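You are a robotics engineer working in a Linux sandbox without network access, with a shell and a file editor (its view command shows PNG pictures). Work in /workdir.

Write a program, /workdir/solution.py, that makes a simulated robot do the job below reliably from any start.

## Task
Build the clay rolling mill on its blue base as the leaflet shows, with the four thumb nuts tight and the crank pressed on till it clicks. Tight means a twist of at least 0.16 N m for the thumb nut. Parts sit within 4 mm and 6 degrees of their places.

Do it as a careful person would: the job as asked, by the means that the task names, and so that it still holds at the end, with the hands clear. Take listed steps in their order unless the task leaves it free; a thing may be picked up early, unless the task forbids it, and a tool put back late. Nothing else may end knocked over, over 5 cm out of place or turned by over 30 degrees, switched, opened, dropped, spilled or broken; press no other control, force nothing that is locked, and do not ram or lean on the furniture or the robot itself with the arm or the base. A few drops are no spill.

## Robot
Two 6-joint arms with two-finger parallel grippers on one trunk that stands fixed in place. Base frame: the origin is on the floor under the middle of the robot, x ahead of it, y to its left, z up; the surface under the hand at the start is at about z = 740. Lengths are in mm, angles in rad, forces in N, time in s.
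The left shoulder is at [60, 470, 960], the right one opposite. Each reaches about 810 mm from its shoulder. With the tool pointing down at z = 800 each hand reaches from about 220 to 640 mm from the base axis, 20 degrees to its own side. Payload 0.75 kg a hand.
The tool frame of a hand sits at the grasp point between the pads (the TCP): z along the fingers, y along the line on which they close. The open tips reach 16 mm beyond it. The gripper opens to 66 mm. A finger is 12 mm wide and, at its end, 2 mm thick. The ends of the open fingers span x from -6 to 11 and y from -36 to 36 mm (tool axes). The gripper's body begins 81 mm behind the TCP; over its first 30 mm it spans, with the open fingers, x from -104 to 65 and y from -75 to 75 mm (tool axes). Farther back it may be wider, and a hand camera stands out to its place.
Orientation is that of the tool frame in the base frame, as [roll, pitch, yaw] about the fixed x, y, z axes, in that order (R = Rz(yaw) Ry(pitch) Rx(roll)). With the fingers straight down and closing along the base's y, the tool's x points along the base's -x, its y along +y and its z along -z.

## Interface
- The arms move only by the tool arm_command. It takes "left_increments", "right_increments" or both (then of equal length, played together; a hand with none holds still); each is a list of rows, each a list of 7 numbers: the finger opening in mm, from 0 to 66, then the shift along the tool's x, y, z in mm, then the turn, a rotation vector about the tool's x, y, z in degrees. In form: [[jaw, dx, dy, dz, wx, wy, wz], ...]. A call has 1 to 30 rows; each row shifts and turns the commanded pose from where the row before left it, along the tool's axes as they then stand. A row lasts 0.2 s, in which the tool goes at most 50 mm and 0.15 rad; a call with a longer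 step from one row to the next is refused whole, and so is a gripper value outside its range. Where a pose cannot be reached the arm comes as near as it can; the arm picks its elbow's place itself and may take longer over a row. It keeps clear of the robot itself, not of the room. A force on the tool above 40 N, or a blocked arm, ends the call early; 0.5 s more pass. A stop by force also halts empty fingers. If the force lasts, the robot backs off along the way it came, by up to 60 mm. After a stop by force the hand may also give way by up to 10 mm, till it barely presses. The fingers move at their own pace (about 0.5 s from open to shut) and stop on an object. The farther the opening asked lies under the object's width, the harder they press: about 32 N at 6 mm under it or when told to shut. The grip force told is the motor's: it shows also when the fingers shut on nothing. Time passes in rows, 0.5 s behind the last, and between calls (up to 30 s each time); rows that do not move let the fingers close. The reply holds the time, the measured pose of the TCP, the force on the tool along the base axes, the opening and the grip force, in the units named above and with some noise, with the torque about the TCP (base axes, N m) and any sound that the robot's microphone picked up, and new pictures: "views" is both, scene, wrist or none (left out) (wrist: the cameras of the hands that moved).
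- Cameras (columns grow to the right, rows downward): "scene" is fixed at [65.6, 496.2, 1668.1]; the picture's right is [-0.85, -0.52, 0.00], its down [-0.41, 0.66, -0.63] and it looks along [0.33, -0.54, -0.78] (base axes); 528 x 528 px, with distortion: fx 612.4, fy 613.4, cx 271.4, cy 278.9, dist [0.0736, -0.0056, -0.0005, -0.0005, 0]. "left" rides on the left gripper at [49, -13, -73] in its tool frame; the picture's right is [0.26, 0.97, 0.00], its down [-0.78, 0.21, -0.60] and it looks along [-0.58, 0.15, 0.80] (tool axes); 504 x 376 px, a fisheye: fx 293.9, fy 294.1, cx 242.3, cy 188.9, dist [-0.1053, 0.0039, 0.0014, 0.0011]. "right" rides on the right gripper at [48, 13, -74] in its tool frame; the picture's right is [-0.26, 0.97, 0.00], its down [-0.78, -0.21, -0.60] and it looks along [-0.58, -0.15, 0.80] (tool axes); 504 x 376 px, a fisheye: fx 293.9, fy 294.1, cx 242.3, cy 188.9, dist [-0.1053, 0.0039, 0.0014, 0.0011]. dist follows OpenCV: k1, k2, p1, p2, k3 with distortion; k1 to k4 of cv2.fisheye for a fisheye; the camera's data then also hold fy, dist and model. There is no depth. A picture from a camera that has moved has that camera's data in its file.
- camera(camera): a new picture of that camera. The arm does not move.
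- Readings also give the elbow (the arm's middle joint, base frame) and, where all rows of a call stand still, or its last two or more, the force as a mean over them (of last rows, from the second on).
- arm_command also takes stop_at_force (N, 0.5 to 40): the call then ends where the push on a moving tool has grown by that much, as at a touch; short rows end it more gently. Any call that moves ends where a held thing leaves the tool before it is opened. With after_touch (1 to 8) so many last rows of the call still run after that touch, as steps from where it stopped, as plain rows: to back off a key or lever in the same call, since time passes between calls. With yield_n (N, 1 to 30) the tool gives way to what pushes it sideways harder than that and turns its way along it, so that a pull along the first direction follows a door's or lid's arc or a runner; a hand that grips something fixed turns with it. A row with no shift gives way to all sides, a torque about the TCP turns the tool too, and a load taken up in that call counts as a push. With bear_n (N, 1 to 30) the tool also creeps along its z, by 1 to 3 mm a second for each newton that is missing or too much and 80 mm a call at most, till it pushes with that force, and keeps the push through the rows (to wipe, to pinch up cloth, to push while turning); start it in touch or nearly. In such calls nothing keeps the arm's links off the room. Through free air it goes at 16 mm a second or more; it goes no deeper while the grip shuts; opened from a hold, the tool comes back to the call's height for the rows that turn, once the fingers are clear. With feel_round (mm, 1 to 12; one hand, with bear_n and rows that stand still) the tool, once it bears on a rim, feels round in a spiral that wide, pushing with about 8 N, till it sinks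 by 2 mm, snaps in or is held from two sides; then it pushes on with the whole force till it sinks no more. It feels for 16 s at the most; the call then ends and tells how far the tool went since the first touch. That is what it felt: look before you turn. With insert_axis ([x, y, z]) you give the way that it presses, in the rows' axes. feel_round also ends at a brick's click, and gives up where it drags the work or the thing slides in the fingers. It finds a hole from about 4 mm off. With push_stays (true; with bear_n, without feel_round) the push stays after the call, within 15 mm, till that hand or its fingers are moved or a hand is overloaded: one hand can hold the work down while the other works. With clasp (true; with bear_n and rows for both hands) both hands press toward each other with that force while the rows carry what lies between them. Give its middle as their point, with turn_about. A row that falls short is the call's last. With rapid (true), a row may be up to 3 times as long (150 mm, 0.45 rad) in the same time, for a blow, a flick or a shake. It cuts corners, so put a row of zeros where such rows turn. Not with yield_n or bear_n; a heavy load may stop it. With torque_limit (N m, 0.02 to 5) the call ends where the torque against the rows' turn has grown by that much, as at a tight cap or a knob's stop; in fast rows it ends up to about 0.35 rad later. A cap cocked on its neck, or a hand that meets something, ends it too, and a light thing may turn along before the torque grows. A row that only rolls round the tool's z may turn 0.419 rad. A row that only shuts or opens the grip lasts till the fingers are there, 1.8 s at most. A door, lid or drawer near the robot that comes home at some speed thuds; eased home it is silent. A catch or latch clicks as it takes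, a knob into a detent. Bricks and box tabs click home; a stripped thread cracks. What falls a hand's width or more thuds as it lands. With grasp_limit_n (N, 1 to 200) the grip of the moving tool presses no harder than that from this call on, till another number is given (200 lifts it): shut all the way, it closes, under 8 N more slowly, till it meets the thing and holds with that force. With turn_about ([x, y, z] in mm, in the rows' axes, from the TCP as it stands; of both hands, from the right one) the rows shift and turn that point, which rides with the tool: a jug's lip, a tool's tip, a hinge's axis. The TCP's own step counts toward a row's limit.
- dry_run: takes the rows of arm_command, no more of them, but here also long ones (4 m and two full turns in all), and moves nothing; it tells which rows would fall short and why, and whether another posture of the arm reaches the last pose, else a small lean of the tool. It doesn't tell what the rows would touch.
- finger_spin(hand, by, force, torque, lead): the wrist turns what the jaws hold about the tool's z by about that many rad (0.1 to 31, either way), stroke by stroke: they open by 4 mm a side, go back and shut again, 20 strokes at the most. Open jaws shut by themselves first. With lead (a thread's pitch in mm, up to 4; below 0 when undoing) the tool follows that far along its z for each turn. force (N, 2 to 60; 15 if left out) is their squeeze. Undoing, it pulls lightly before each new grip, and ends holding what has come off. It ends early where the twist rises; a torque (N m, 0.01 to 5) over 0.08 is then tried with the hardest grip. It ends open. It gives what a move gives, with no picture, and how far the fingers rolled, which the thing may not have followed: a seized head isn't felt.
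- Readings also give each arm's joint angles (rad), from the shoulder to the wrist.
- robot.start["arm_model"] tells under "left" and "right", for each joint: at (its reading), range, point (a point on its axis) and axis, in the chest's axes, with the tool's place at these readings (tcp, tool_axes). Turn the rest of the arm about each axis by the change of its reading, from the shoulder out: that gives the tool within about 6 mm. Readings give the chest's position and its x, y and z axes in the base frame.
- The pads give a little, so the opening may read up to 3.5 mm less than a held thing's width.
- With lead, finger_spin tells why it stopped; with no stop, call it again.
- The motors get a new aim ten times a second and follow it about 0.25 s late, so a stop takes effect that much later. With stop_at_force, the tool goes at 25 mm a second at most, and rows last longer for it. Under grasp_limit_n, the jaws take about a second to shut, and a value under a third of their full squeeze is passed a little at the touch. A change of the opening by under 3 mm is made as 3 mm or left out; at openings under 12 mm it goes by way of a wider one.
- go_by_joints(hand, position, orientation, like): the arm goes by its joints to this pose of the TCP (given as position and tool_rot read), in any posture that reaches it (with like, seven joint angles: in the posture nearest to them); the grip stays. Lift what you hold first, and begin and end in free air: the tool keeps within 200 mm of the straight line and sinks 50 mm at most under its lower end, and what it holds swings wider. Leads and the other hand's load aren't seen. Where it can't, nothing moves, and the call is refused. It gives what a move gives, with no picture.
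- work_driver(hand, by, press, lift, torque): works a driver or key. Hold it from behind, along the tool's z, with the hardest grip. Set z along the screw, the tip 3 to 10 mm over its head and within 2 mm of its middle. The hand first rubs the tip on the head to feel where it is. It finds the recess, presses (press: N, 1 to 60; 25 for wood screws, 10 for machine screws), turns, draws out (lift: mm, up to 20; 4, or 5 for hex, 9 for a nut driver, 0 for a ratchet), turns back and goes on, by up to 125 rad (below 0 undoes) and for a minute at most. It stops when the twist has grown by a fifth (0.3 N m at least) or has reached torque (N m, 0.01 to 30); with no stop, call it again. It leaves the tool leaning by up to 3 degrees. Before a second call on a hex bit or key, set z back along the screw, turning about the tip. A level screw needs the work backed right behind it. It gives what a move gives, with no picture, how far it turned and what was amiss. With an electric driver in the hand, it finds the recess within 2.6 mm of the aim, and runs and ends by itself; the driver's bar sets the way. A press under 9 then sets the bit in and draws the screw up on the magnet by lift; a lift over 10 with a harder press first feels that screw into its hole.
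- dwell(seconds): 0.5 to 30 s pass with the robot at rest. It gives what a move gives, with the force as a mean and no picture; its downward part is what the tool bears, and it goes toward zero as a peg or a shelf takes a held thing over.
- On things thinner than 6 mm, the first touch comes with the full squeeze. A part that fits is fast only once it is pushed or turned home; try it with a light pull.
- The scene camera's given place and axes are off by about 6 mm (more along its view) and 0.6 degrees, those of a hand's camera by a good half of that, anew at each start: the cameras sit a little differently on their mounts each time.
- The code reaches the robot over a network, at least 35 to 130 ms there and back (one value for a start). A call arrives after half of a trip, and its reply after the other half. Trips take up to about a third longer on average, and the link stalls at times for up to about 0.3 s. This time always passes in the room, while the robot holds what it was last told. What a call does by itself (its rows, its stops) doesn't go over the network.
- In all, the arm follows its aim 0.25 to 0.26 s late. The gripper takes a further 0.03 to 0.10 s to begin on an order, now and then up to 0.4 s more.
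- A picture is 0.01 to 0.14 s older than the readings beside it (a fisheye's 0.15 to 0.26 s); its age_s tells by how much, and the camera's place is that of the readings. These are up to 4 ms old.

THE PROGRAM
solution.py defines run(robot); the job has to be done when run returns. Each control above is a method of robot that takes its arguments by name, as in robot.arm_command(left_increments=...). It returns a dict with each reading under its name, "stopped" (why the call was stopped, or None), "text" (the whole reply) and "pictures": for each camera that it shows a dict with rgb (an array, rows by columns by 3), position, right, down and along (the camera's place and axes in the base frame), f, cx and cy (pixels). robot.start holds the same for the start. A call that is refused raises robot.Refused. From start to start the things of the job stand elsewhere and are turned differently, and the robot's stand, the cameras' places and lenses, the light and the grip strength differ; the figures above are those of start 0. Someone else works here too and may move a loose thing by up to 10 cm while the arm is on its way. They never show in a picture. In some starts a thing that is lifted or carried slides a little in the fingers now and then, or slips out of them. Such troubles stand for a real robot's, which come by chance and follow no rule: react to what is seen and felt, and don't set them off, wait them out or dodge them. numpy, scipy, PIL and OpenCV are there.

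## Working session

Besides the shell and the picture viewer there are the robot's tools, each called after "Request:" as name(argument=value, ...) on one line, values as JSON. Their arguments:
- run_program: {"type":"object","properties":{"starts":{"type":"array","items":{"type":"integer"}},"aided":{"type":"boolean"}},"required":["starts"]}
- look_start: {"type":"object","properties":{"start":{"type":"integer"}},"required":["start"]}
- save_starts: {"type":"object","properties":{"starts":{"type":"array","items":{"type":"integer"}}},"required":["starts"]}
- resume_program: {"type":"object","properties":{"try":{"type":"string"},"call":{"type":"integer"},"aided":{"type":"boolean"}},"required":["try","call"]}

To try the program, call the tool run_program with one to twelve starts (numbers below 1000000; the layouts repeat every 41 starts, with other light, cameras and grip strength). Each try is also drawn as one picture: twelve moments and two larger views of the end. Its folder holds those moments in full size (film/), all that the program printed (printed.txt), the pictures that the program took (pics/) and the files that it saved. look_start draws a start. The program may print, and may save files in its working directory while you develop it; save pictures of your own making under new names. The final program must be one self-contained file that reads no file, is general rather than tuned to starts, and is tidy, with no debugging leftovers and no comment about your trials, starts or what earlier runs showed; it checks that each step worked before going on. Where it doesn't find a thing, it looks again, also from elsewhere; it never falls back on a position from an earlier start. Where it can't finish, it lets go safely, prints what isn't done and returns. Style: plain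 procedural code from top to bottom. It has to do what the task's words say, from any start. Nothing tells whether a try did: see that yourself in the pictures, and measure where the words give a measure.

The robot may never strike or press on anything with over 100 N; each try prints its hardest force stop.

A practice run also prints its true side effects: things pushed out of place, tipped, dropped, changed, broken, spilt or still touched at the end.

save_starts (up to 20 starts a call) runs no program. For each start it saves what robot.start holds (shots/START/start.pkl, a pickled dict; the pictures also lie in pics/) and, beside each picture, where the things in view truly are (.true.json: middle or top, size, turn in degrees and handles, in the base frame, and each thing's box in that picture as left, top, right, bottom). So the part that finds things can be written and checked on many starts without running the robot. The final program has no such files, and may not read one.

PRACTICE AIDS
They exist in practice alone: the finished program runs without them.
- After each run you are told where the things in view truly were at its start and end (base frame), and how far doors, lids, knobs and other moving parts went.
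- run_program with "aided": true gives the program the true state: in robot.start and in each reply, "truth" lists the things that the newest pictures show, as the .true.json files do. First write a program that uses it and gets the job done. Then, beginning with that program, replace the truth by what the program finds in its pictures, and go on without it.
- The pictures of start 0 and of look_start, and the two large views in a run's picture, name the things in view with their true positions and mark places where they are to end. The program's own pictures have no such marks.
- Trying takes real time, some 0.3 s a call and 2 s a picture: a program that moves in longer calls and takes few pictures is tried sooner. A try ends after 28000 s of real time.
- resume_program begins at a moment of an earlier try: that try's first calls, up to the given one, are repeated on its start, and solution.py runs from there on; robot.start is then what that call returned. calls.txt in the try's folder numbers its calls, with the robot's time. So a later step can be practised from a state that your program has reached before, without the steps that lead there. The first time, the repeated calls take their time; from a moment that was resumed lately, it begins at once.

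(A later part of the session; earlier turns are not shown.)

```bash
cd /workdir && ls dev dev/src && wc -l dev/src/*.py && cat dev/mk.sh && cat dev/tail.py
```

```text
dev:
c_move_old.py
calib.py
calib2.py
calib3.py
cam.py
dev_e4.py
dims.py
dims2.py
e1.py
e2.py
e3.py
e4.py
e5.py
e6.py
e7.py
e8.py
ed.py
edge.py
fing.pkl
fing.py
fric.py
grip.py
kin.pkl
kin.py
kin2.py
lay.py
lib0.py
mk.sh
models.py
mont.py
off.py
p.sh
plot.py
q1.py
q10.py
q11.py
q12.py
q13.py
q2.py
q3.py
q4.py
q5.py
q6.py
q7.py
q8.py
q9.py
q9b.py
r1.py
r2.py
r3.py
r4.py
r5.py
rec.pkl
src
src_036
t1.py
t2.py
t3.py
t4.py
t5.py
t6.py
t7.py
t8.py
t9.py
tail.py
tints.pkl
views.pkl
views2.pkl
views3.pkl
x1.py
x2.py
x3.py
x4.py
x5.py
x6.py
x7.py
x8.py

dev/src:
a_geom.py
b_kin.py
c_move.py
d_kit.py
e_see.py
f_plan.py
g_order.py
h_hands.py
i_task.py
   87 dev/src/a_geom.py
   83 dev/src/b_kin.py
  164 dev/src/c_move.py
  119 dev/src/d_kit.py
  577 dev/src/e_see.py
  288 dev/src/f_plan.py
  139 dev/src/g_order.py
  210 dev/src/h_hands.py
  324 dev/src/i_task.py
 1991 total
#!/bin/bash
# mk.sh [try call [experiment.py]]
cd /workdir/dev; cat src/[a-y]*.py tail.py > ../solution.py
if [ -n "$1" ]; then echo "RESUME=('$1',$2)" >> ../solution.py; else echo "RESUME=None" >> ../solution.py; fi
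if [ -n "$3" ]; then cat $3 >> ../solution.py; fi
python3 -m py_compile ../solution.py


# ================================================================ DEV ONLY
import pickle, sys, time, os, traceback, functools
np.set_printoptions(suppress=True, linewidth=200, precision=1)
DEV = Record(calls=0, job=None, depth=0, t0=time.time(), clock=0, truth=[])
ALLKINDS = {k.name: k for k in KINDS + [REST]}
NAMES = {'rolling mill base': BASE, 'bearing block': BEARING, 'spacer block': SPACER, 'cap block': CAP, 'idle roller': IDLER, 'drive roller': DRIVER, 'feed board': BOARD, 'thumb nut': NUT, 'hand crank': CRANK, 'roller rest': REST}
def say(*a):
    print(f'[{DEV.calls:4d}]' + '  ' * DEV.depth, *a, file=DEV.out, flush=True)
class Spy:
    def __init__(s, robot): s.r = robot; s.start = robot.start; s.Refused = robot.Refused
    def __getattr__(s, n):
        f = getattr(s.r, n)
        def g(**kw):
            DEV.calls += 1
            r = f(**kw); DEV.clock = r.get('clock', DEV.clock)
            if r.get('truth'): DEV.truth = r['truth']['things'] if isinstance(r['truth'], dict) else r['truth']
            extra = [l for l in r['text'].split('\n') if l.strip() and not l.startswith(('clock', 'left_', 'right_', 'chest', 'It is shown', 'picture', 'Picture'))]
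            if (r.get('stopped') and 'torque grew' not in r['stopped']) or n != 'arm_command' or 'heard' in r['text']: say('!!', n, 'stopped:', str(r.get('stopped'))[:90], '|', ' / '.join(l for l in extra if not l.startswith(('stopped', 'left joints', 'right joints')))[:300])
            DEV.trace.append((DEV.calls, n, {k: v for k, v in kw.items() if 'incr' not in k}, dict({k: v for k, v in r.items() if k not in ('pictures', 'truth')}, cmd=[(a.command, a.way.copy()) for a in DEV.job.arms] if DEV.job else None, rows={k: len(v) for k, v in kw.items() if 'incr' in k})))
            return r
        return g
class Pk(pickle.Pickler):
    def persistent_id(s, o):
        if isinstance(o, Spy): return 'robot'
        if isinstance(o, Record) and ALLKINDS.get(getattr(o, 'name', None)) is o: return o.name
class Up(pickle.Unpickler):
    def persistent_load(s, i): return DEV.robot if i == 'robot' else ALLKINDS[i]
def slim(job):
    j = Record(**vars(job)); j.reply = {k: v for k, v in job.reply.items() if k != 'pictures'}; return j
def checkpoint(job, label):
    with open(f'ck_{DEV.calls}.pkl', 'wb') as f: Pk(f).dump(slim(job))
    say('CHECKPOINT', label, f'clock {DEV.clock:.0f} real {time.time()-DEV.t0:.0f}')
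def brief(v):
    if isinstance(v, Record):
        if hasattr(v, 'joints'): return v.name
        if hasattr(v, 'carrier'): return f'{v.kind.name}#{v.number}@{spot(v).round()}'
        if hasattr(v, 'entry'): return f'seat:{v.kind.name}{v.pose[:3,3]}'
        if hasattr(v, 'hold'): return f'way({v.arm.name} c{v.cost:.1f} lean{v.hold.lean} at{v.hold.tool[:3,3]} jaw{v.jaw})'
        if hasattr(v, 'take'): return f'move({brief(v.thing)} c{v.cost:.1f} to {v.goal[:3,3].round()})'
        return ''
    if isinstance(v, np.ndarray): return str(v[:3, 3] if v.shape == (4, 4) else v if v.size < 8 else '')
    if isinstance(v, list): return '[' + ' '.join(map(brief, v[:3])) + ']'
    return f'{v:.1f}' if isinstance(v, float) else str(v)
def traced(name, ck=False, after=None, quiet=False):
    f = globals().get(name)
    if f is None: return
    def g(job, *a, **kw):
        DEV.job = job
        if ck and hasattr(job, 'reply') and not (name == 'fill_seat' and a[0].part is not None): checkpoint(job, name)
        if not quiet: say(name, *map(brief, a))
        DEV.depth += 1
        try: r = f(job, *a, **kw)
        except Trouble as t:
            if not hasattr(t, 'said'): say('TROUBLE', t); t.said = 1
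            raise
        finally: DEV.depth -= 1
        if after: after(r, job, *a, **kw)
        elif r is not None and r is not True and r is not False: say(name, '->', brief(r))
        return r
    globals()[name] = g
def overlay(job, view, arm, sc=1.5):
    im = cv2.resize((255 * (view.lens['rgb'][:, :, ::-1] / 255.) ** .75).astype(np.uint8), None, fx=sc, fy=sc, interpolation=cv2.INTER_CUBIC)
    cam = inverse(true_pose(arm) @ arm.mount); sc_ = [(t, cam @ place_of(t)) for t in job.things]
    for t, C in sc_:
        if C[2, 3] < -50 or norm(C[:3, 3]) > 420: continue
        e = outline(t.kind, inverse(C)[:3, 3]); e = e[in_sight(view, t.kind, C, e[:, :3], [(o.kind, inverse(D)) for o, D in sc_ if o is not t and norm(D[:3, 3] - C[:3, 3]) < 200])]
        if len(e):
            for q in project(view.lens, apply(C, e[:, :3])): cv2.circle(im, tuple(np.round(((q + .5) * sc - .5) * 4).astype(int)), 3, (255, 0, 255) if t.seen_at == job.looks else (0, 255, 255), -1, cv2.LINE_AA, 2)
    return im[::-1, ::-1]
def after_look(view, job, arm):
    cv2.imwrite(f'v{DEV.calls:04d}.jpg', overlay(job, view, arm), [1, 85])
    near = [(t, r) for t, r in view.fits if r.range < 230 or t is job.base]
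    say('look', arm.name[0], f'gap{arm.gap:.1f}', ' '.join(f'{t.kind.name[:3]}{t.number}:{r.share:.1f}/{r.support:.1f}/s{r.surprise:.1f}' for t, r in near), *([f'HELD {"" if just_seen(job, arm.held) else "UNSEEN"}', to_step(arm.held.pose)[:3]] if arm.held else []))
def after_settle(r, job, arm, T, within=0.6, point=(0, 0, 0), *a, **kw):
    m = correction(arm, T, point, (1, 1, 1))[1]; say('settle', m[:3], m[3:] / DEG, 'F', np.array(job.reply[arm.name + '_contact_force']))
def after_lower(r, job, arm, T, *a, **kw):
    m = correction(arm, T, (0, 0, 0), (1, 1, 1))[1]; say('feed', T[:3, 3], 'miss', m[:3], m[3:] / DEG, 'F', np.array(job.reply[arm.name + '_contact_force']))
def after_grip(r, job, arm, *a, **kw): say('grip', arm.name[0], a[0], 'gap', arm.gap, 'force', job.reply[arm.name + '_finger_force'])
_study = study
def study(job, arm, picture):
    if job.base is not None:
        with open(f's{DEV.calls:04d}.pkl', 'wb') as f: Pk(f).dump((slim(job), arm.name, picture, DEV.truth))
    return _study(job, arm, picture)
_refit = refit
def refit(job, view, arm, thing, *a):
    p, n = thing.pose, len(view.fits); _refit(job, view, arm, thing, *a)
    if len(view.fits) > n: say('refit', thing.kind.name, to_step(inverse(p) @ thing.pose) / [1, 1, 1, DEG, DEG, DEG], f'{view.fits[-1][1].support:.2f}')
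_forget = forget
def forget(job, thing):
    if job.base is not None and thing.seen: say('FORGET', brief(thing))
    _forget(job, thing)
def dev_wrap():
    for n in ('bring_base_near', 'move_part', 'draw_base', 'fill_seat', 'fit_part', 'tighten', 'press_crank'): traced(n, True)
    traced('roll', after=lambda r, job, arm, *a, **kw: say('roll', r, round(arm.joints[5] / DEG, 1), 'tz', job.reply[arm.name + '_torque'][2]), quiet=True)
    for n in ('take', 'set_down', 'clear_hands', 'stand_up', 'lower_part'): traced(n)
    def after_fit(r, job, arm, seat):
        t = seat.part; say('SEATED', seat.kind.name, 'seen', just_seen(job, t), to_step(inverse(seat.goal) @ t.pose) / [1, 1, 1, DEG, DEG, DEG])
    traced('fit_part', after=after_fit, quiet=True)
    traced('look', after=after_look, quiet=True); traced('settle', after=after_settle, quiet=True); traced('feed', after=after_lower, quiet=True); traced('grip', after=after_grip, quiet=True)
_run, _begin, _survey = run, begin, survey
def run(robot):
    global begin, survey
    DEV.out = open('out.txt', 'w'); DEV.robot = Spy(robot); DEV.trace = []; dev_wrap()
    try:
        if RESUME:
            job = Up(open(f'/workdir/runs/{RESUME[0]}/ck_{RESUME[1]}.pkl', 'rb')).load(); DEV.calls = RESUME[1]
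            for k, v in dict(route=None, last_place={}, clicked=False).items(): vars(job).setdefault(k, v)
            if 'left_position' in robot.start: note_reply(job, robot.start)
            for s_, n_ in zip(job.seats, make_seats()):
                for k in ('pose', 'entry', 'out'): setattr(s_, k, getattr(n_, k))
            for a_ in job.arms: vars(a_).setdefault('lead', np.zeros(6)); vars(a_).setdefault('sent', a_.command)
            for s_ in job.seats: vars(s_).setdefault('done', s_.part is not None)
            DEV.job = job
            begin, survey = (lambda r: job), (lambda j: True)
            if 'experiment' in globals(): return experiment(job)
        _run(DEV.robot)
    except Exception:
        say(traceback.format_exc()); print('CRASH', traceback.format_exc()[-600:])
    finally:
        say('END', f'clock {DEV.clock:.0f} real {time.time()-DEV.t0:.0f}'); pickle.dump(DEV.trace, open('trace.pkl', 'wb'))
```

```bash
cd /workdir && cat dev/src/a_geom.py dev/src/b_kin.py dev/src/c_move.py
```

```text
"""Builds the clay rolling mill from its kit, in the order of the leaflet."""
from itertools import product
from types import SimpleNamespace as Record

import cv2
import numpy as np

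TABLE = 740.0
DEG = np.pi / 180
X, Y, Z = np.eye(3)
DOWN = np.diag([-1.0, 1.0, -1.0])


class Trouble(Exception):
    """A step did not work."""


# ---------------------------------------------------------------- geometry

def norm(v):
    return float(np.linalg.norm(v))


def unit(v):
    return np.asarray(v, float) / (norm(v) + 1e-12)


def turn(v):
    return cv2.Rodrigues(np.array(v, float))[0]


def turn_vector(R):
    return cv2.Rodrigues(np.array(R, float))[0].ravel()


def frame(R=np.eye(3), p=(0, 0, 0)):
    T = np.eye(4)
    T[:3, :3], T[:3, 3] = R, p
    return T


def shift(p):
    return frame(p=p)


def spin(v, about=(0, 0, 0)):
    R = turn(v)
    return frame(R, about - R @ about)


def inverse(T):
    return frame(T[:3, :3].T, -T[:3, :3].T @ T[:3, 3])


def apply(T, P):
    return np.asarray(P, float) @ T[:3, :3].T + T[:3, 3]


def from_step(v):
    return frame(turn(v[3:]), v[:3])


def to_step(T):
    """Shift and turn vector of a frame; exact also for very small turns."""
    R = T[:3, :3]
    w = np.array([R[2, 1] - R[1, 2], R[0, 2] - R[2, 0], R[1, 0] - R[0, 1]]) / 2
    return np.r_[T[:3, 3], w if np.trace(R) > 2.9999 else turn_vector(R)]


def apart(A, B):
    """Distance in mm and angle in degrees between two frames."""
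    step = to_step(inverse(A) @ B)
    return norm(step[:3]), norm(step[3:]) / DEG


def between(A, B, share):
    return A @ from_step(share * to_step(inverse(A) @ B))


def heading(T):
    return np.arctan2(T[1, 0], T[0, 0])


def pointing(p, yaw=0.0, lean=0.0, roll=0.0):
    """Tool frame at p whose fingers lean from straight down toward the bearing yaw."""
    return frame(turn(Z * yaw * DEG) @ turn(-Y * lean * DEG) @ DOWN @ turn(Z * roll * DEG), p)


# ---------------------------------------------------------------- arm kinematics

JOINT_LOW = np.array([-2.9, -1.55, 0.12, -3.03, 0.08, -3.03])
JOINT_HIGH = np.array([2.9, 1.412, 2.88, 3.03, 2.18, 3.03])
# Spread of an arm's own errors: joint zeros, sag under weight, stand, tool, link lengths, and a passing rest.
ARM_SPREAD = np.r_[np.array([1.5, 1.4, 1.5, 3.5, 1.8, 2.8, 0.5, 0.7, 2, 2]) * DEG, [4] * 3, [0.7 * DEG] * 2,
                   [2.5] * 3, [0.7 * DEG] * 2, [2] * 2, [0.5] * 3, [0.15 * DEG] * 3]


def make_arm(start, name):
    model = start["arm_model"][name]
    shoulder, elbow, wrist = (np.array(model["point"][j]) for j in (1, 3, 5))
    arm = Record(name=name, kind=None, grey=np.full(3, 130.0), knows_grey=False, knows_base=False, slopes=None,
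                 side=1 if name == "left" else -1, jaw=66.0, held=None, way=np.zeros(6), lead=np.zeros(6),
                 shoulder=shoulder + start["chest position"], errors=np.zeros(len(ARM_SPREAD)),
                 links=np.array([norm(elbow - shoulder), norm(wrist - elbow), norm(model["tcp"] - wrist)]))
    take_readings(arm, start)
    arm.command = arm.sent = arm.faded_at = arm.read
    return arm


def take_readings(arm, reply):
    roll, pitch, yaw = reply[arm.name + "_tool_rot"]
    arm.read = frame(turn(Z * yaw) @ turn(Y * pitch) @ turn(X * roll), reply[arm.name + "_position"])
    arm.joints = joints_of(arm, arm.read)
    arm.gap = reply[arm.name + "_finger_gap"]


def reach(arm, T):
    """Distance from the shoulder to the wrist."""
    return norm(T[:3, 3] - arm.links[2] * T[:3, 2] - arm.shoulder)


def joints_of(arm, T):
    upper, lower, hand = arm.links
    w = T[:3, 3] - hand * T[:3, 2] - arm.shoulder
    bend = np.arccos(np.clip((w @ w - upper ** 2 - lower ** 2) / (2 * upper * lower), -1, 1))
    tilt = np.arctan2(np.hypot(w[0], w[1]), w[2]) - np.arctan2(lower * np.sin(bend), upper + lower * np.cos(bend))
    waist = np.arctan2(w[1], w[0])
    R = (turn(Z * waist) @ turn(Y * (tilt + bend))).T @ T[:3, :3]
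    return np.array([waist, tilt, bend, np.arctan2(R[1, 2], R[0, 2]), np.arccos(np.clip(R[2, 2], -1, 1)),
                     np.arctan2(R[2, 1], -R[2, 0])])


def chain(q, links):
    """Joint axes, points on them, and the tool frame, all from the shoulder."""
    R, p, axes, points = np.eye(3), np.zeros(3), [], []
    for axis, angle, length in zip((Z, Y, Y, Z, Y, Z), q, (0, links[0], links[1], 0, 0, links[2])):
        axes.append(R @ axis)
        points.append(p)
        R = R @ turn(axis * angle)
        p = p + R[:, 2] * length
    return np.array(axes), np.array(points), frame(R, p)


def pose_of(arm, q):
    """The tool's pose as the motors reckon it."""
    return shift(arm.shoulder) @ chain(q, arm.links)[2]


def true_pose(arm, q=None, errors=None):
    """The tool's pose with the errors that the pictures have shown so far."""
    q = arm.joints if q is None else q
    e = arm.errors if errors is None else errors
    axes, points, T = chain(q, arm.links)
    masses = np.array([points[2] / 2, (points[2] + points[4]) / 2, T[:3, 3] - 110 * T[:3, 2]])
    angles = q + e[:6]
    for k, (j, first) in enumerate(((1, 0), (2, 1), (3, 2), (4, 2))):
        lever = np.array([0.008, 0.007, 0.009])[first:] @ (masses[first:] - points[j])
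        angles[j] += e[6 + k] * (lever[0] * axes[j, 1] - lever[1] * axes[j, 0])
    T = chain(angles, arm.links + np.r_[e[20:22], 0])[2]
    return frame(turn([e[13], e[14], 0]), arm.shoulder + e[10:13]) @ T @ from_step(np.r_[e[15:20], 0] + e[22:])


def joints_for(arm, T):
    """The joint readings at which the tool truly stands at T."""
    goal = T
    for _ in range(5):
        q = joints_of(arm, goal)
        goal = pose_of(arm, q) @ inverse(true_pose(arm, q)) @ T
    return joints_of(arm, goal)


# ---------------------------------------------------------------- moving the soft arms

# Friction lets a joint trail its aim by PLAY; weight pulls it off by about DROOP.
PLAY = np.array([0.14, 1.3, 0.3, 0.22, 0.25, 0.22]) * DEG
DROOP = np.array([0, -0.55, 0.2, 0, -0.15, 0]) * DEG
STIFFNESS = np.array([2850, 4100, 5000, 1260, 3300, 200]) / DEG  # N mm per rad


def rows_for(arm, aims):
    rows = []
    for q in aims:
        T = pose_of(arm, np.clip(q, JOINT_LOW, JOINT_HIGH))
        step = to_step(inverse(arm.command) @ T)
        pieces = int(max(norm(step[:3]) / 48, norm(step[3:]) / 0.145)) + 1
        for k in range(pieces):
            part = between(arm.command, T, 1 / (pieces - k))
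            step = to_step(inverse(arm.command) @ part)
            rows.append([float(v) for v in np.r_[arm.jaw, step[:3], step[3:] / DEG]])
            arm.command = part
    return rows


def note_reply(job, reply):
    for arm in job.arms:
        take_readings(arm, reply)
    job.reply = reply
    job.clicked |= any(sound in str(reply.get("heard")) for sound in ("snap", "click"))


def near_width(arm, width):
    return -4.5 < arm.gap - width < 2.5


def send(job, moves, **options):
    """Sends rows for one arm or both. Tells whether they ran to their end."""
    try:
        note_reply(job, job.robot.arm_command(**{arm.name + "_increments": rows for arm, rows in moves}, **options))
    except job.robot.Refused as refusal:
        for arm, _ in moves:
            arm.command = arm.sent
        raise Trouble(f"a move was refused: {refusal}")
    for arm, _ in moves:
        if job.reply["stopped"]:
            arm.command = arm.read
        elif arm.name + " hand out of reach" in job.reply["text"]:
            arm.command = pose_of(arm, aims_along(arm, [arm.joints])[0])
        arm.sent = arm.command
        if arm.held is not None and arm.jaw == 0 and arm.gap < arm.width - 4.5:
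            thing = arm.held
            forget(job, thing)
            arm.held = None
            raise Trouble(f"the {thing.kind.name} slipped out of the fingers")
    return not job.reply["stopped"] and "out of reach" not in job.reply["text"]


def play(job, moves, **options):
    """Plays joint aims for one arm or both. Tells whether they ran to their end."""
    moves = [(arm, rows_for(arm, aims)) for arm, aims in moves]
    count = max(len(rows) for _, rows in moves)
    for arm, rows in moves:
        rows += [[arm.jaw, 0, 0, 0, 0, 0, 0]] * (count - len(rows))
    return all(send(job, [(arm, rows[k:k + 30]) for arm, rows in moves], **options) for k in range(0, count, 30))


def aims_along(arm, path):
    """Aims that lead each joint by its friction, so that the arm itself keeps to the path."""
    aims, last = [], arm.joints
    for q in path:
        arm.way = np.where(np.abs(q - last) > 0.02 * DEG, np.sign(q - last), arm.way)
        aims.append(q + DROOP + arm.lead + PLAY * arm.way)
        last = q
    return aims


def paced(arm, path, pace):
    """Takes points from a joint path, pace mm apart, with a soft start and end."""
    path = np.array([arm.joints, *path])
    poses = [pose_of(arm, q) for q in path]
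    steps = [apart(a, b) for a, b in zip(poses, poses[1:])]
    way = np.r_[0, np.cumsum([max(mm / pace, degrees / min(7.5, pace / 3), 1e-6) for mm, degrees in steps])]
    count = int(way[-1]) + (3 if way[-1] > 1.5 else 1)
    speed = np.minimum(np.minimum(np.arange(count), np.arange(count)[::-1]) * 0.35 + 0.35, 1)
    marks = np.cumsum(speed) / speed.sum() * way[-1]
    return np.array([np.interp(marks, way, path[:, j]) for j in range(6)]).T


def straight(arm, A, B):
    count = int(max(apart(A, B)[0] / 12, apart(A, B)[1] / 4)) + 1
    return [joints_for(arm, between(A, B, (k + 1) / count)) for k in range(count)]


def follow(job, arm, path, pace=35.0, free=True, **options):
    """Moves along a joint path. In free air, what the joints fall short by is added to their later aims."""
    ended = play(job, [(arm, aims_along(arm, paced(arm, path, pace)))], **options)
    if ended and free:
        arm.lead = np.clip(arm.lead + 0.6 * np.clip(path[-1] - arm.joints, -0.8 * DEG, 0.8 * DEG), -DEG, DEG)
    return ended


def glide(job, arm, T, pace=15.0, **options):
    """Moves the tool on a straight line to its true pose T."""
    return follow(job, arm, straight(arm, true_pose(arm), T), pace, **options)


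def rest(job, arm, **options):
    return play(job, [(arm, [joints_of(arm, arm.command)])], **options)


def grip(job, arm, opening, **options):
    arm.jaw = float(np.clip(opening, 0, 66))
    rest(job, arm, **options)


def roll(job, arm, to, step=0.4, **options):
    """Turns the last joint alone, to this angle. Tells whether it got there."""
    angle = to - joints_of(arm, arm.command)[5]
    count = int(abs(angle) / step) + 1
    arm.command = arm.command @ spin(Z * angle)
    return send(job, [(arm, [[arm.jaw, 0, 0, 0, 0, 0, float(angle / count / DEG)]] * count)], **options)


def correction(arm, T, point, slack):
    """The joint step that best brings the tool to T, judged at a point of the tool."""
    now = true_pose(arm)
    axes, points, _ = chain(arm.joints, arm.links)
    at = apply(now, point)
    J = np.c_[np.cross(axes, at - arm.shoulder - points), axes].T
    miss = np.r_[apply(T, point) - at, turn_vector(T[:3, :3] @ now[:3, :3].T)]
    weight = 1 / np.r_[slack, [0.5 * DEG] * 3]
    A = J * weight[:, None]
    ease = np.array([2, 0.2, 0.4, 0.15, 0.15, 0.5]) * DEG
    return np.linalg.solve(A.T @ A + np.diag(ease ** -2), A.T @ (weight * miss)), miss


def nudge(job, arm, step, stuck=0):
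    """Moves the joints by a small step. One that turns round, or that is stuck, has its friction to overcome first."""
    step = step * min(1, 6 * DEG / (np.abs(step).max() + 1e-9))
    active = np.abs(step) > np.array([0.03, 0.12, 0.07, 0.12, 0.12, 0.15]) * DEG
    way = np.where(active, np.sign(step), arm.way)
    friction = PLAY * np.where(way != arm.way, [1, 1.7, 1, 1, 1, 1], stuck * np.array([0, 0.2, 0, 0, 0, 0]))
    arm.way = way
    return play(job, [(arm, [joints_of(arm, arm.command) + active * (0.9 * step + way * friction)])])


def settle(job, arm, T, within=0.6, point=(0, 0, 0), slack=(0.4, 0.4, 1.0), tries=8):
    """Corrects the aim from the readings till the tool stands at T in free air. Tells by how much it is still off."""
    stuck = 0
    for left in range(tries, -1, -1):
        step, miss = correction(arm, T, point, slack)
        near = norm(miss[:3] / slack) * min(slack) < within and norm(miss[3:]) < (0.5 + 0.5 * within) * DEG
        before = arm.joints
        if near or left == 0 or not nudge(job, arm, step, stuck):
            return norm(miss[:3])
        stuck = np.sign(step) * (arm.joints - before) < 0.1 * DEG


def push(job, arm, T, point, force):
    """Aims beyond T, for each joint by as much as it gives way when that point of the tool bears this force."""
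    q = joints_for(arm, T)
    axes, points, tool = chain(q, arm.links)
    give = np.cross(axes, apply(tool, point) - points) @ force / STIFFNESS
    arm.way = np.sign(give)
    return play(job, [(arm, [q + DROOP + arm.lead + give + PLAY * arm.way * [1, 0, 0, 1, 1, 1]] * 2)])
```

```bash
cd /workdir && cat dev/src/d_kit.py && sed -n 1,300p dev/src/e_see.py
```

```text
# ---------------------------------------------------------------- the kit's shapes

def box(x, y, z, colour=None):
    low, high = np.array([x, y, z], float).T
    return Record(form="box", a=low, b=high, colour=colour)


def rod(a, b, r, colour=None):
    return Record(form="rod", a=np.array(a, float), b=np.array(b, float), r=r, colour=colour)


def across(n):
    u = unit(np.cross(n, X if abs(n[0]) < 0.8 else Y))
    return u, np.cross(n, u)


def line(a, b, gap=3.0):
    """Points on an edge, each with the edge's direction."""
    a, b = np.array(a, float), np.array(b, float)
    count = max(2, round(norm(b - a) / gap))
    return np.c_[a + (np.arange(count)[:, None] + 0.5) / count * (b - a), np.tile(unit(b - a), (count, 1))]


def ring(centre, n, r, gap=3.0):
    u, v = across(n)
    angle = np.linspace(0, 2 * np.pi, max(12, int(6.3 * r / gap)), endpoint=False)[:, None]
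    return np.c_[centre + r * (np.cos(angle) * u + np.sin(angle) * v), np.cos(angle) * v - np.sin(angle) * u]


def edges_of(solid):
    if solid.form == "rod":
        return np.vstack([ring(end, unit(solid.b - solid.a), solid.r) for end in (solid.a, solid.b)])
    corners = [np.where(high, solid.b, solid.a) for high in product((0, 1), repeat=3)]
    return np.vstack([line(corners[k], corners[k | bit]) for k in range(8) for bit in (1, 2, 4) if not k & bit])


def skin_of(solid, gap=5.0):
    """Points on the faces of a solid."""
    if solid.form == "rod":
        n = unit(solid.b - solid.a)
        rings = [ring(c, n, solid.r, gap) for c in line(solid.a, solid.b, gap)[:, :3]]
        rings += [ring(c, n, 0.7 * solid.r, gap) for c in (solid.a, solid.b)]
        return np.vstack(rings)[:, :3]
    marks = [line(X * a, X * b, gap)[:, 0] for a, b in zip(solid.a, solid.b)]
    return np.array([p for k in range(3) for p in product(*marks[:k], (solid.a[k], solid.b[k]), *marks[k + 1:])])


def distance(solids, P):
    """Distance of each point from the nearest of the solids; below zero inside."""
    nearest = np.full(len(P), 1e3)
    for s in solids:
        if s.form == "box":
            out = np.maximum(s.a - P, P - s.b)
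        else:
            n, Q = unit(s.b - s.a), P - (s.a + s.b) / 2
            out = np.c_[np.abs(Q @ n) - norm(s.b - s.a) / 2, np.linalg.norm(Q - np.outer(Q @ n, n), axis=1) - s.r]
        nearest = np.minimum(nearest, np.linalg.norm(np.maximum(out, 0), axis=1) + np.minimum(out.max(1), 0))
    return nearest


def make_kind(name, count, solids, marks=(), lies=0.0, period=np.pi):
    """marks: edges of holes; lies: height of its origin when at rest; period: turn after which it looks alike."""
    kind = Record(name=name, count=count, solids=solids, lies=lies, period=period)
    kind.rims = [edges_of(s)[:, :3] for s in solids]
    kind.edges = np.vstack([edges_of(s) for s in solids] + list(marks))
    skins = [skin_of(s) for s in solids]
    kind.skin = np.vstack(skins)
    kind.paint = np.concatenate([[s.colour or ""] * len(p) for s, p in zip(solids, skins)])
    kind.cloud = np.vstack(kind.rims + skins)
    kind.middle = (kind.cloud.min(0) + kind.cloud.max(0)) / 2
    kind.radius = np.linalg.norm(kind.cloud - kind.middle, axis=1).max()
    kind.colour = solids[0].colour
    return kind


PLATE, STUD_TOP, STUD_X, STUD_Y, POCKET_X = 16.0, 126.0, 27.0, 66.2, 45.0
PAIR = (-1, 1)


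def make_block(name, height, colour):
    holes = [ring(np.array([s * STUD_X, 0, height]), Z, 4.8, 2) for s in PAIR]
    return make_kind(name, 2, [box((-39, 39), (-10, 10), (0.9, height), colour)], holes)


def make_roller(name, journal, colour):
    solids = [rod((0, -54.5, 0), (0, 54.5, 0), 16, colour), rod((0, 0.6 - journal, 0), (0, 77.4, 0), 4.9)]
    return make_kind(name, 1, solids, lies=22.0, period=np.pi if journal == 78 else 2 * np.pi)


POCKET = [(-10.6, -30.7), (10.6, -30.7), (10.6, 30.7), (-10.6, 30.7)]
BASE = make_kind("base", 1, [box((-75, 75), (-90, 90), (3, PLATE), "blue")] + [
    rod((s * STUD_X, t * STUD_Y, PLATE), (s * STUD_X, t * STUD_Y, STUD_TOP - 3), 3.8) for s in PAIR for t in PAIR], [
    line((s * POCKET_X + a[0], a[1], PLATE), (s * POCKET_X + b[0], b[1], PLATE))
    for s in PAIR for a, b in zip(POCKET, POCKET[1:] + POCKET)])
BEARING = make_block("bearing block", 30, "black")
SPACER = make_block("spacer", 37, "red")
CAP = make_block("cap", 30, "yellow")
IDLER = make_roller("idle roller", 78, "white")
DRIVER = make_roller("drive roller", 98, "green")
BOARD = make_kind("feed board", 2, [
    box((-26, 26), (-52, 52), (49, 54), "wood"), box((-9.5, 9.5), (-29.5, 29.5), (0, 49), "wood"),
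    box((-26, 26), (-52, -44.3), (54, 70), "wood"), box((-26, 26), (44.3, 52), (54, 70), "wood")])
NUT = make_kind("thumb nut", 4, [rod(Z * 6.5, Z * 17.8, 12.5, "yellow"), rod(Z * 0.9, Z * 6.5, 8.3, "yellow")],
                [ring(Z * 17.8, Z, 4, 2)], period=0.1)
CRANK = make_kind("crank", 1, [
    rod((45.5, -24.5, 0), (45.5, -52.5, 0), 10.2, "orange"), rod((0, -0.4, 0), (0, -16, 0), 10.8, "black"),
    box((-9.5, 55), (-23.6, -16.3), (-9.3, 9.3), "black")], [ring(np.zeros(3), Y, 5.5, 2)], lies=11.0, period=2 * np.pi)
KINDS = [BASE, BOARD, DRIVER, IDLER, SPACER, CAP, CRANK, BEARING, NUT]
# The wooden rest is placed from the rollers that lie on it.
REST = make_kind("roller rest", 1, [box((-57, 57), (-36, 36), (0, 6)), box((-55, 55), (-36, -25), (6, 12)),
                                    box((-55, 55), (25, 36), (6, 12))])

# One finger, from its pad outward, as two convex pieces.
FINGER = [np.array([(9.5, -0.5, 17.5), (-2, -0.5, 17.5), (9.5, 2.5, 17.5), (-28, 6, -56), (-28, 24, -56),
                    (19, 0, -38), (20.5, 26, -38)]),
          np.array([(x, y, z) for y in (3.5, 25.5) for x, z in (
              (19, -36), (24.5, -39.5), (27, -46), (26.5, -53), (23, -75), (-28, -75), (-28, -55))])]


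# ---------------------------------------------------------------- pictures

def project(lens, P):
    r = np.hypot(P[:, 0], P[:, 1]) + 1e-9
    angle = np.minimum(np.arctan2(r, P[:, 2]), 1.35)
    bent = angle * np.polyval([*lens["dist"][::-1], 1], angle ** 2) / r
    return np.c_[lens["cx"] + lens["f"] * bent * P[:, 0], lens["cy"] + lens["fy"] * bent * P[:, 1]]


def ray(lens, uv):
    v = (uv - np.array([lens["cx"], lens["cy"]])) / [lens["f"], lens["fy"]]
    angles = np.linspace(0, 1.35, 200)
    angle = np.interp(norm(v), angles * np.polyval([*lens["dist"][::-1], 1], angles ** 2), angles)
    return np.r_[np.sin(angle) * unit(v), np.cos(angle)]


def pixels(image, uv):
    """Values at these pixels; zero outside the picture."""
    u, v = np.round(uv).astype(int).T
    inside = (u >= 0) & (v >= 0) & (u < image.shape[1]) & (v < image.shape[0])
    return np.where(inside, image[v * inside, u * inside], np.zeros(1, image.dtype))


def fill(image, uv):
    cv2.fillConvexPoly(image, cv2.convexHull(np.round(uv * 4).astype(np.int32)), 1, shift=2)


def grow(mask, by):
    return cv2.dilate(mask.astype(np.uint8), np.ones((2 * by + 1, 2 * by + 1), np.uint8)) > 0


def open_view(picture):
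    smooth = cv2.GaussianBlur(picture["rgb"].astype(np.float32), (0, 0), 0.7)
    red, green, blue = np.moveaxis(16 * np.sqrt(smooth + 8), 2, 0)
    v, u = np.mgrid[:smooth.shape[0], :smooth.shape[1]]
    free = (u > 2) & (v > 2) & (u < u.max() - 2) & (v < v.max() - 2)
    free &= np.hypot(u - picture["cx"], v - picture["cy"]) < 262
    tones = np.dstack([(red + green + blue) / 3, 1.3 * (red - green), 1.1 * (blue - (red + green) / 2)])
    return Record(lens=picture, smooth=smooth, tones=tones, free=free)


def hide_fingers(view, arm):
    mask = np.zeros(view.free.shape, np.uint8)
    for side, piece in product(PAIR, FINGER):
        corners = apply(inverse(arm.mount), (piece + Y * arm.gap / 2) * [1, side, 1])
        for k in range(len(corners)):
            for other in corners[:k]:
                fill(mask, project(view.lens, np.vstack([np.linspace(corners[k], other, 4), corners.mean(0)])))
    view.free &= ~grow(mask, 2)


def sort_colours(view, arm):
    """Masks of the kit's colours, judged against the grey of the table."""
    image = cv2.GaussianBlur(view.smooth, (0, 0), 0.7) + 4
    sample = image[view.free][::5]
    tint = np.log(sample / sample[:, 1:2]) - np.log(arm.grey / arm.grey[1])
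    table = sample[(np.abs(tint).max(1) < (0.06 if arm.knows_grey else 0.2)) & (sample[:, 1] > 55)]
    if len(table) > 600:
        arm.grey, arm.knows_grey = np.median(table, 0), True
    red, light, blue = np.moveaxis(np.log(image / arm.grey), 2, 0)
    red, blue = red - light, blue - light
    view.tints = np.dstack([red, blue, light])
    hue, strength = np.arctan2(blue, red) / DEG, np.hypot(red, blue)

    def tinted(low, high, least):
        return (hue > low) & (hue < high) & (strength > least)

    view.colours = {
        "blue": tinted(108, 160, 0.1), "green": tinted(-160, -115, 0.15), "red": tinted(-22, 12, 0.35),
        "orange": tinted(-46, -24, 0.3) | tinted(-65, -24, 0.66), "yellow": tinted(-110, -67, 0.25),
        "wood": tinted(-67, -47, 0.22) & (strength < 0.66), "black": (strength < 0.16) & (light < -0.45),
        "white": (strength < 0.15) & (light > 0.2), "grey": (strength < 0.08) & (light > -0.6) & (light < 0.25)}
    view.shades = {**view.colours, "white": (strength < 0.22) & (light > -0.35), "black": (strength < 0.2) & (light < -0.2)}


def hidden(solids, eye, P):
    """Which of the points lie behind or in one of the solids."""
    d = P - eye
    d[np.abs(d) < 1e-9] = 1e-9
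    result = np.zeros(len(P), bool)
    for s in solids:
        if s.form == "box":
            t0, t1 = (s.a + 0.15 - eye) / d, (s.b - 0.15 - eye) / d
            enter, leave = np.minimum(t0, t1).max(1), np.maximum(t0, t1).min(1)
        else:
            n = unit(s.b - s.a)
            along, speed = (eye - s.a) @ n, d @ n + 1e-9
            off, drift = eye - s.a - along * n, d - speed[:, None] * n
            a, b = (drift ** 2).sum(1) + 1e-9, drift @ off
            root = np.sqrt(np.maximum(b * b - a * (off @ off - (s.r - 0.15) ** 2), 0))
            t0, t1 = (0.15 - along) / speed, (norm(s.b - s.a) - 0.15 - along) / speed
            enter = np.maximum((-b - root) / a, np.minimum(t0, t1))
            leave = np.minimum((-b + root) / a, np.maximum(t0, t1))
        result |= (enter < leave) & (enter < 1) & (leave > 0)
    return result


def in_sight(view, kind, C, P, others):
    """Which points of a thing at C, in the camera's frame, the picture can show."""
    Q = apply(C, P)
    seen = (Q[:, 2] > 10) & pixels(view.free, project(view.lens, Q))
    seen[seen] = ~hidden(kind.solids, inverse(C)[:3, 3], P[seen])
    for other, back in others:
        seen[seen] = ~hidden(other.solids, back[:3, 3], apply(back, Q[seen]))
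    return seen


def outline(kind, eye):
    edges = [kind.edges]
    for s in kind.solids:
        if s.form == "rod":
            n = unit(s.b - s.a)
            out = eye - s.a - n * (n @ (eye - s.a))
            sine = s.r / norm(out)
            for side in PAIR if sine < 0.95 else ():
                flank = s.r * (unit(out) * sine + side * np.cross(n, unit(out)) * np.sqrt(1 - sine ** 2))
                edges.append(line(s.a + flank, s.b + flank))
    return np.vstack(edges)


def silhouette(view, kind, C, colour=None):
    mask = np.zeros(view.free.shape, np.uint8)
    for solid, rim in zip(kind.solids, kind.rims):
        Q = apply(C, rim)
        if colour in (None, solid.colour) and (Q[:, 2] > 5).any():
            fill(mask, project(view.lens, Q[Q[:, 2] > 5]))
    return mask > 0


def edge_points(view, C, edges):
    """Pixels of edge points, the normals there, and how a step of the thing shifts them along these."""
    P = edges[:, :3]
    uv = project(view.lens, apply(C, P))
    slopes = np.stack([(project(view.lens, apply(C, P + 0.01 * axis)) - uv) / 0.01 for axis in (X, Y, Z)], 2)
    along = np.einsum("nij,nj->ni", slopes, edges[:, 3:])
    normal = along[:, ::-1] * [1, -1] / (np.linalg.norm(along, axis=1)[:, None] + 1e-9)
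    J = np.einsum("ni,nij->nj", normal, slopes)
    return uv, normal, np.c_[J, np.cross(P, J)]


def find_edges(view, uv, normal, span):
    """How far along its normal each point's edge lies, and how clear it is."""
    gap = 0.5 if span < 8 else 1.0
    steps = np.arange(-span - 2 * gap, span + 2.01 * gap, gap)
    profile = 0
    for aside in (-1.5, 0, 1.5):
        at = (uv + aside * normal[:, ::-1] * [1, -1])[:, None] + steps[:, None] * normal[:, None]
        profile = profile + cv2.remap(view.tones, at.astype(np.float32), None, cv2.INTER_LINEAR,
                                      borderMode=cv2.BORDER_REPLICATE) / 3
    slope = np.linalg.norm(profile[:, 2:] - profile[:, :-2], axis=2) / (2 * gap)
    before, here, after, steps = slope[:, :-2], slope[:, 1:-1], slope[:, 2:], steps[2:-2]
    score = np.sqrt(here) * (here >= before) * (here >= after) * np.exp(-0.5 * (steps / (0.8 * span)) ** 2)
    best = np.arange(len(uv)), score.argmax(1)
    a, b, c = before[best], here[best], after[best]
    offset = steps[best[1]] + gap * np.clip(0.5 * (a - c) / np.minimum(a - 2 * b + c, -1e-6), -0.5, 0.5)
    return offset, np.clip((b - 1.2) / 4, 0, 1) * (score[best] > 0)


def find_mount(arm, pictures):
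    """The hand camera's true place on the gripper, from the edges of the open fingers in the mean of its pictures."""
    picture = {**pictures[-1], "rgb": np.mean([p["rgb"] for p in pictures], 0)}
    given = frame(np.array([picture["right"], picture["down"], picture["along"]]).T, picture["position"])
    given = from_step(to_step(inverse(arm.read) @ given))
    finger = np.vstack([line((-4.18, 0.9, 8), (-23.84, 6.36, -46), 2.5), line((7.9, 0.08, 16.9), (2.6, 0.08, 16.9), 0.9),
                        line((10, 5.06, 10), (16.02, 18.03, -20), 1.7)]) + np.r_[Y * arm.gap / 2, 0, 0, 0]
    edges = np.vstack([finger, finger * [1, -1, 1, 1, -1, 1]])
    view, firmness, best = open_view(picture), np.diag(np.r_[[3.0] * 3, [0.004] * 3] ** -2), (-1, None)
    for guess in product(range(-6, 7, 4), range(-6, 7, 4), range(-15, 16, 5)):
        step = np.r_[given[:3, :3] @ guess, 0, 0, 0]
        for span in (16, 14, 10, 8, 6, 4, 3, 2, 2):
            uv, normal, J = edge_points(view, inverse(given) @ from_step(step), edges)
            offset, weight = find_edges(view, uv, normal, span)
            weight *= pixels(view.free, uv) / (1 + (4 * offset / span) ** 2)
            step += np.linalg.solve(J.T @ (weight[:, None] * J) + firmness, J.T @ (weight * offset) - firmness @ step)
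        if weight.sum() > best[0]:
            best = weight.sum(), step
    return inverse(from_step(best[1])) @ given


# ---------------------------------------------------------------- where things are
#
# One Kalman filter holds the errors of both arms and the poses of all things. A thing's pose is
# kept relative to what carries it: the table, an arm or the base.

ARM_STATE = len(ARM_SPREAD)
GRID = np.array(list(product(np.arange(150, 800, 10), np.arange(-600, 610, 10), [TABLE])))


def slot(job, item):
    if item.kind is None:
        first = ARM_STATE * (item is job.arms[1])
        return slice(first, first + ARM_STATE)
    first = 2 * ARM_STATE + 6 * [t is item for t in job.things].index(True)
    return slice(first, first + 6)


def place_of(item):
    if item is None:
        return np.eye(4)
    return true_pose(item) if item.kind is None else place_of(item.carrier) @ item.pose


def spot(item):
    return place_of(item)[:3, 3]


def loosen(job, thing, mm, degrees, afresh=False, axes=None):
    """Widens what is known of a thing's pose, by these spreads along and about the room's axes or the given ones."""
    own, T = slot(job, thing), place_of(thing)
    if afresh:
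        job.doubt[own], job.doubt[:, own] = 0, 0
    axes = adjoint(inverse(T) @ (shift(T[:3, 3]) if axes is None else axes))
    axes = axes * np.r_[np.ones(3) * mm, np.ones(3) * degrees * DEG]
    job.doubt[own, own] += axes @ axes.T


def put_on_table(job, thing, T, mm, degrees):
    thing.carrier, thing.pose = None, T
    give = 1.5 if thing.kind in (IDLER, DRIVER, CRANK) else 0.15
    loosen(job, thing, (mm, mm, give), (give, give, degrees), afresh=True)


def add_thing(job, kind, T, mm, degrees):
    thing = Record(kind=kind, seen=0, missed=0, seen_at=-1, long_end=0.0, moves=0, lay=T, number=job.count)
    job.count += 1
    job.things.append(thing)
    job.doubt = np.pad(job.doubt, (0, 6))
    put_on_table(job, thing, T, mm, degrees)
    return thing


def forget(job, thing):
    if thing.seen:
        job.last_place[thing.kind.name] = spot(thing)
    own = slot(job, thing)
    job.doubt = np.delete(np.delete(job.doubt, own, 0), own, 1)
    job.things = [t for t in job.things if t is not thing]


def adjoint(T):
    R = T[:3, :3]
    return np.block([[R, np.cross(T[:3, 3], R.T).T], [np.zeros((3, 3)), R]])


def sensitivity(job, item):
    """How the filter's state moves an arm's tool or a thing, in its own axes."""
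    A = np.zeros((6, len(job.doubt)))
    if item.kind is None:
        if item.slopes is None:
            back = inverse(true_pose(item))
            item.slopes = np.array([to_step(back @ true_pose(item, None, item.errors + 1e-5 * e)) / 1e-5
                                    for e in np.eye(ARM_STATE)]).T
        A[:, slot(job, item)] = item.slopes
        return A
    A[:, slot(job, item)] = np.eye(6)
    return A if item.carrier is None else A + adjoint(inverse(item.pose)) @ sensitivity(job, item.carrier)


def expect(job, arm, thing):
    """A thing's pose in the camera, its sensitivity and its covariance."""
    T = inverse(true_pose(arm)) @ place_of(thing)
    A = sensitivity(job, thing) - adjoint(inverse(T)) @ sensitivity(job, arm)
    floor = np.diag(np.r_[[0.25] * 3, [0.25 / thing.kind.radius] * 3] ** 2)
    return inverse(arm.mount) @ T, A, A @ job.doubt @ A.T + floor


def best_shift(view, shape, colour, span):
    """The shift in the picture that lays a shape best over a colour's mask, and how well it lies there."""
    x, y, w, h = cv2.boundingRect(shape.astype(np.uint8))
    if w == 0:
        return np.zeros(2), -1.0
    pad = span + 4
    window = np.pad(colour, pad)[y:y + h + 2 * pad, x:x + w + 2 * pad] - 0.4
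    window *= np.pad(view.free, pad)[y:y + h + 2 * pad, x:x + w + 2 * pad]
    shape = np.pad(shape[y:y + h, x:x + w], 4)
    stencil = (1.5 * shape - 0.5 * grow(shape, 4)) / shape.sum()
    score = cv2.matchTemplate(window.astype(np.float32), stencil.astype(np.float32), cv2.TM_CCORR)
    _, best, _, at = cv2.minMaxLoc(score - 0.03 * ((np.indices(score.shape) / span - 1) ** 2).sum(0))
    return np.array(at, float) - span, best


def colour_share(view, kind, C, others, shape, masks):
    """The share of a thing's visible faces that has its colour."""
    thin = len(kind.skin) // 1000 * 2 + 1
    P, paint = kind.skin[::thin], kind.paint[::thin]
    uv = project(view.lens, apply(C, P))
    seen = in_sight(view, kind, C, P, others) & (paint != "") & pixels(~grow(~shape, 1), uv)
    hits = sum(pixels(masks[c], uv[seen & (paint == c)]).sum() for c in set(paint[seen]))
    return hits / max(1, seen.sum())


def fit(job, view, arm, thing):
    """Fits a thing's edges to the picture, starting from where it is expected."""
    kind = thing.kind
    C0, A, S = expect(job, arm, thing)
    middle, camera, others = apply(C0, kind.middle), inverse(true_pose(arm) @ arm.mount), []
    for other in job.things:
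        C = camera @ place_of(other)
        centre = apply(C, other.kind.middle)
```

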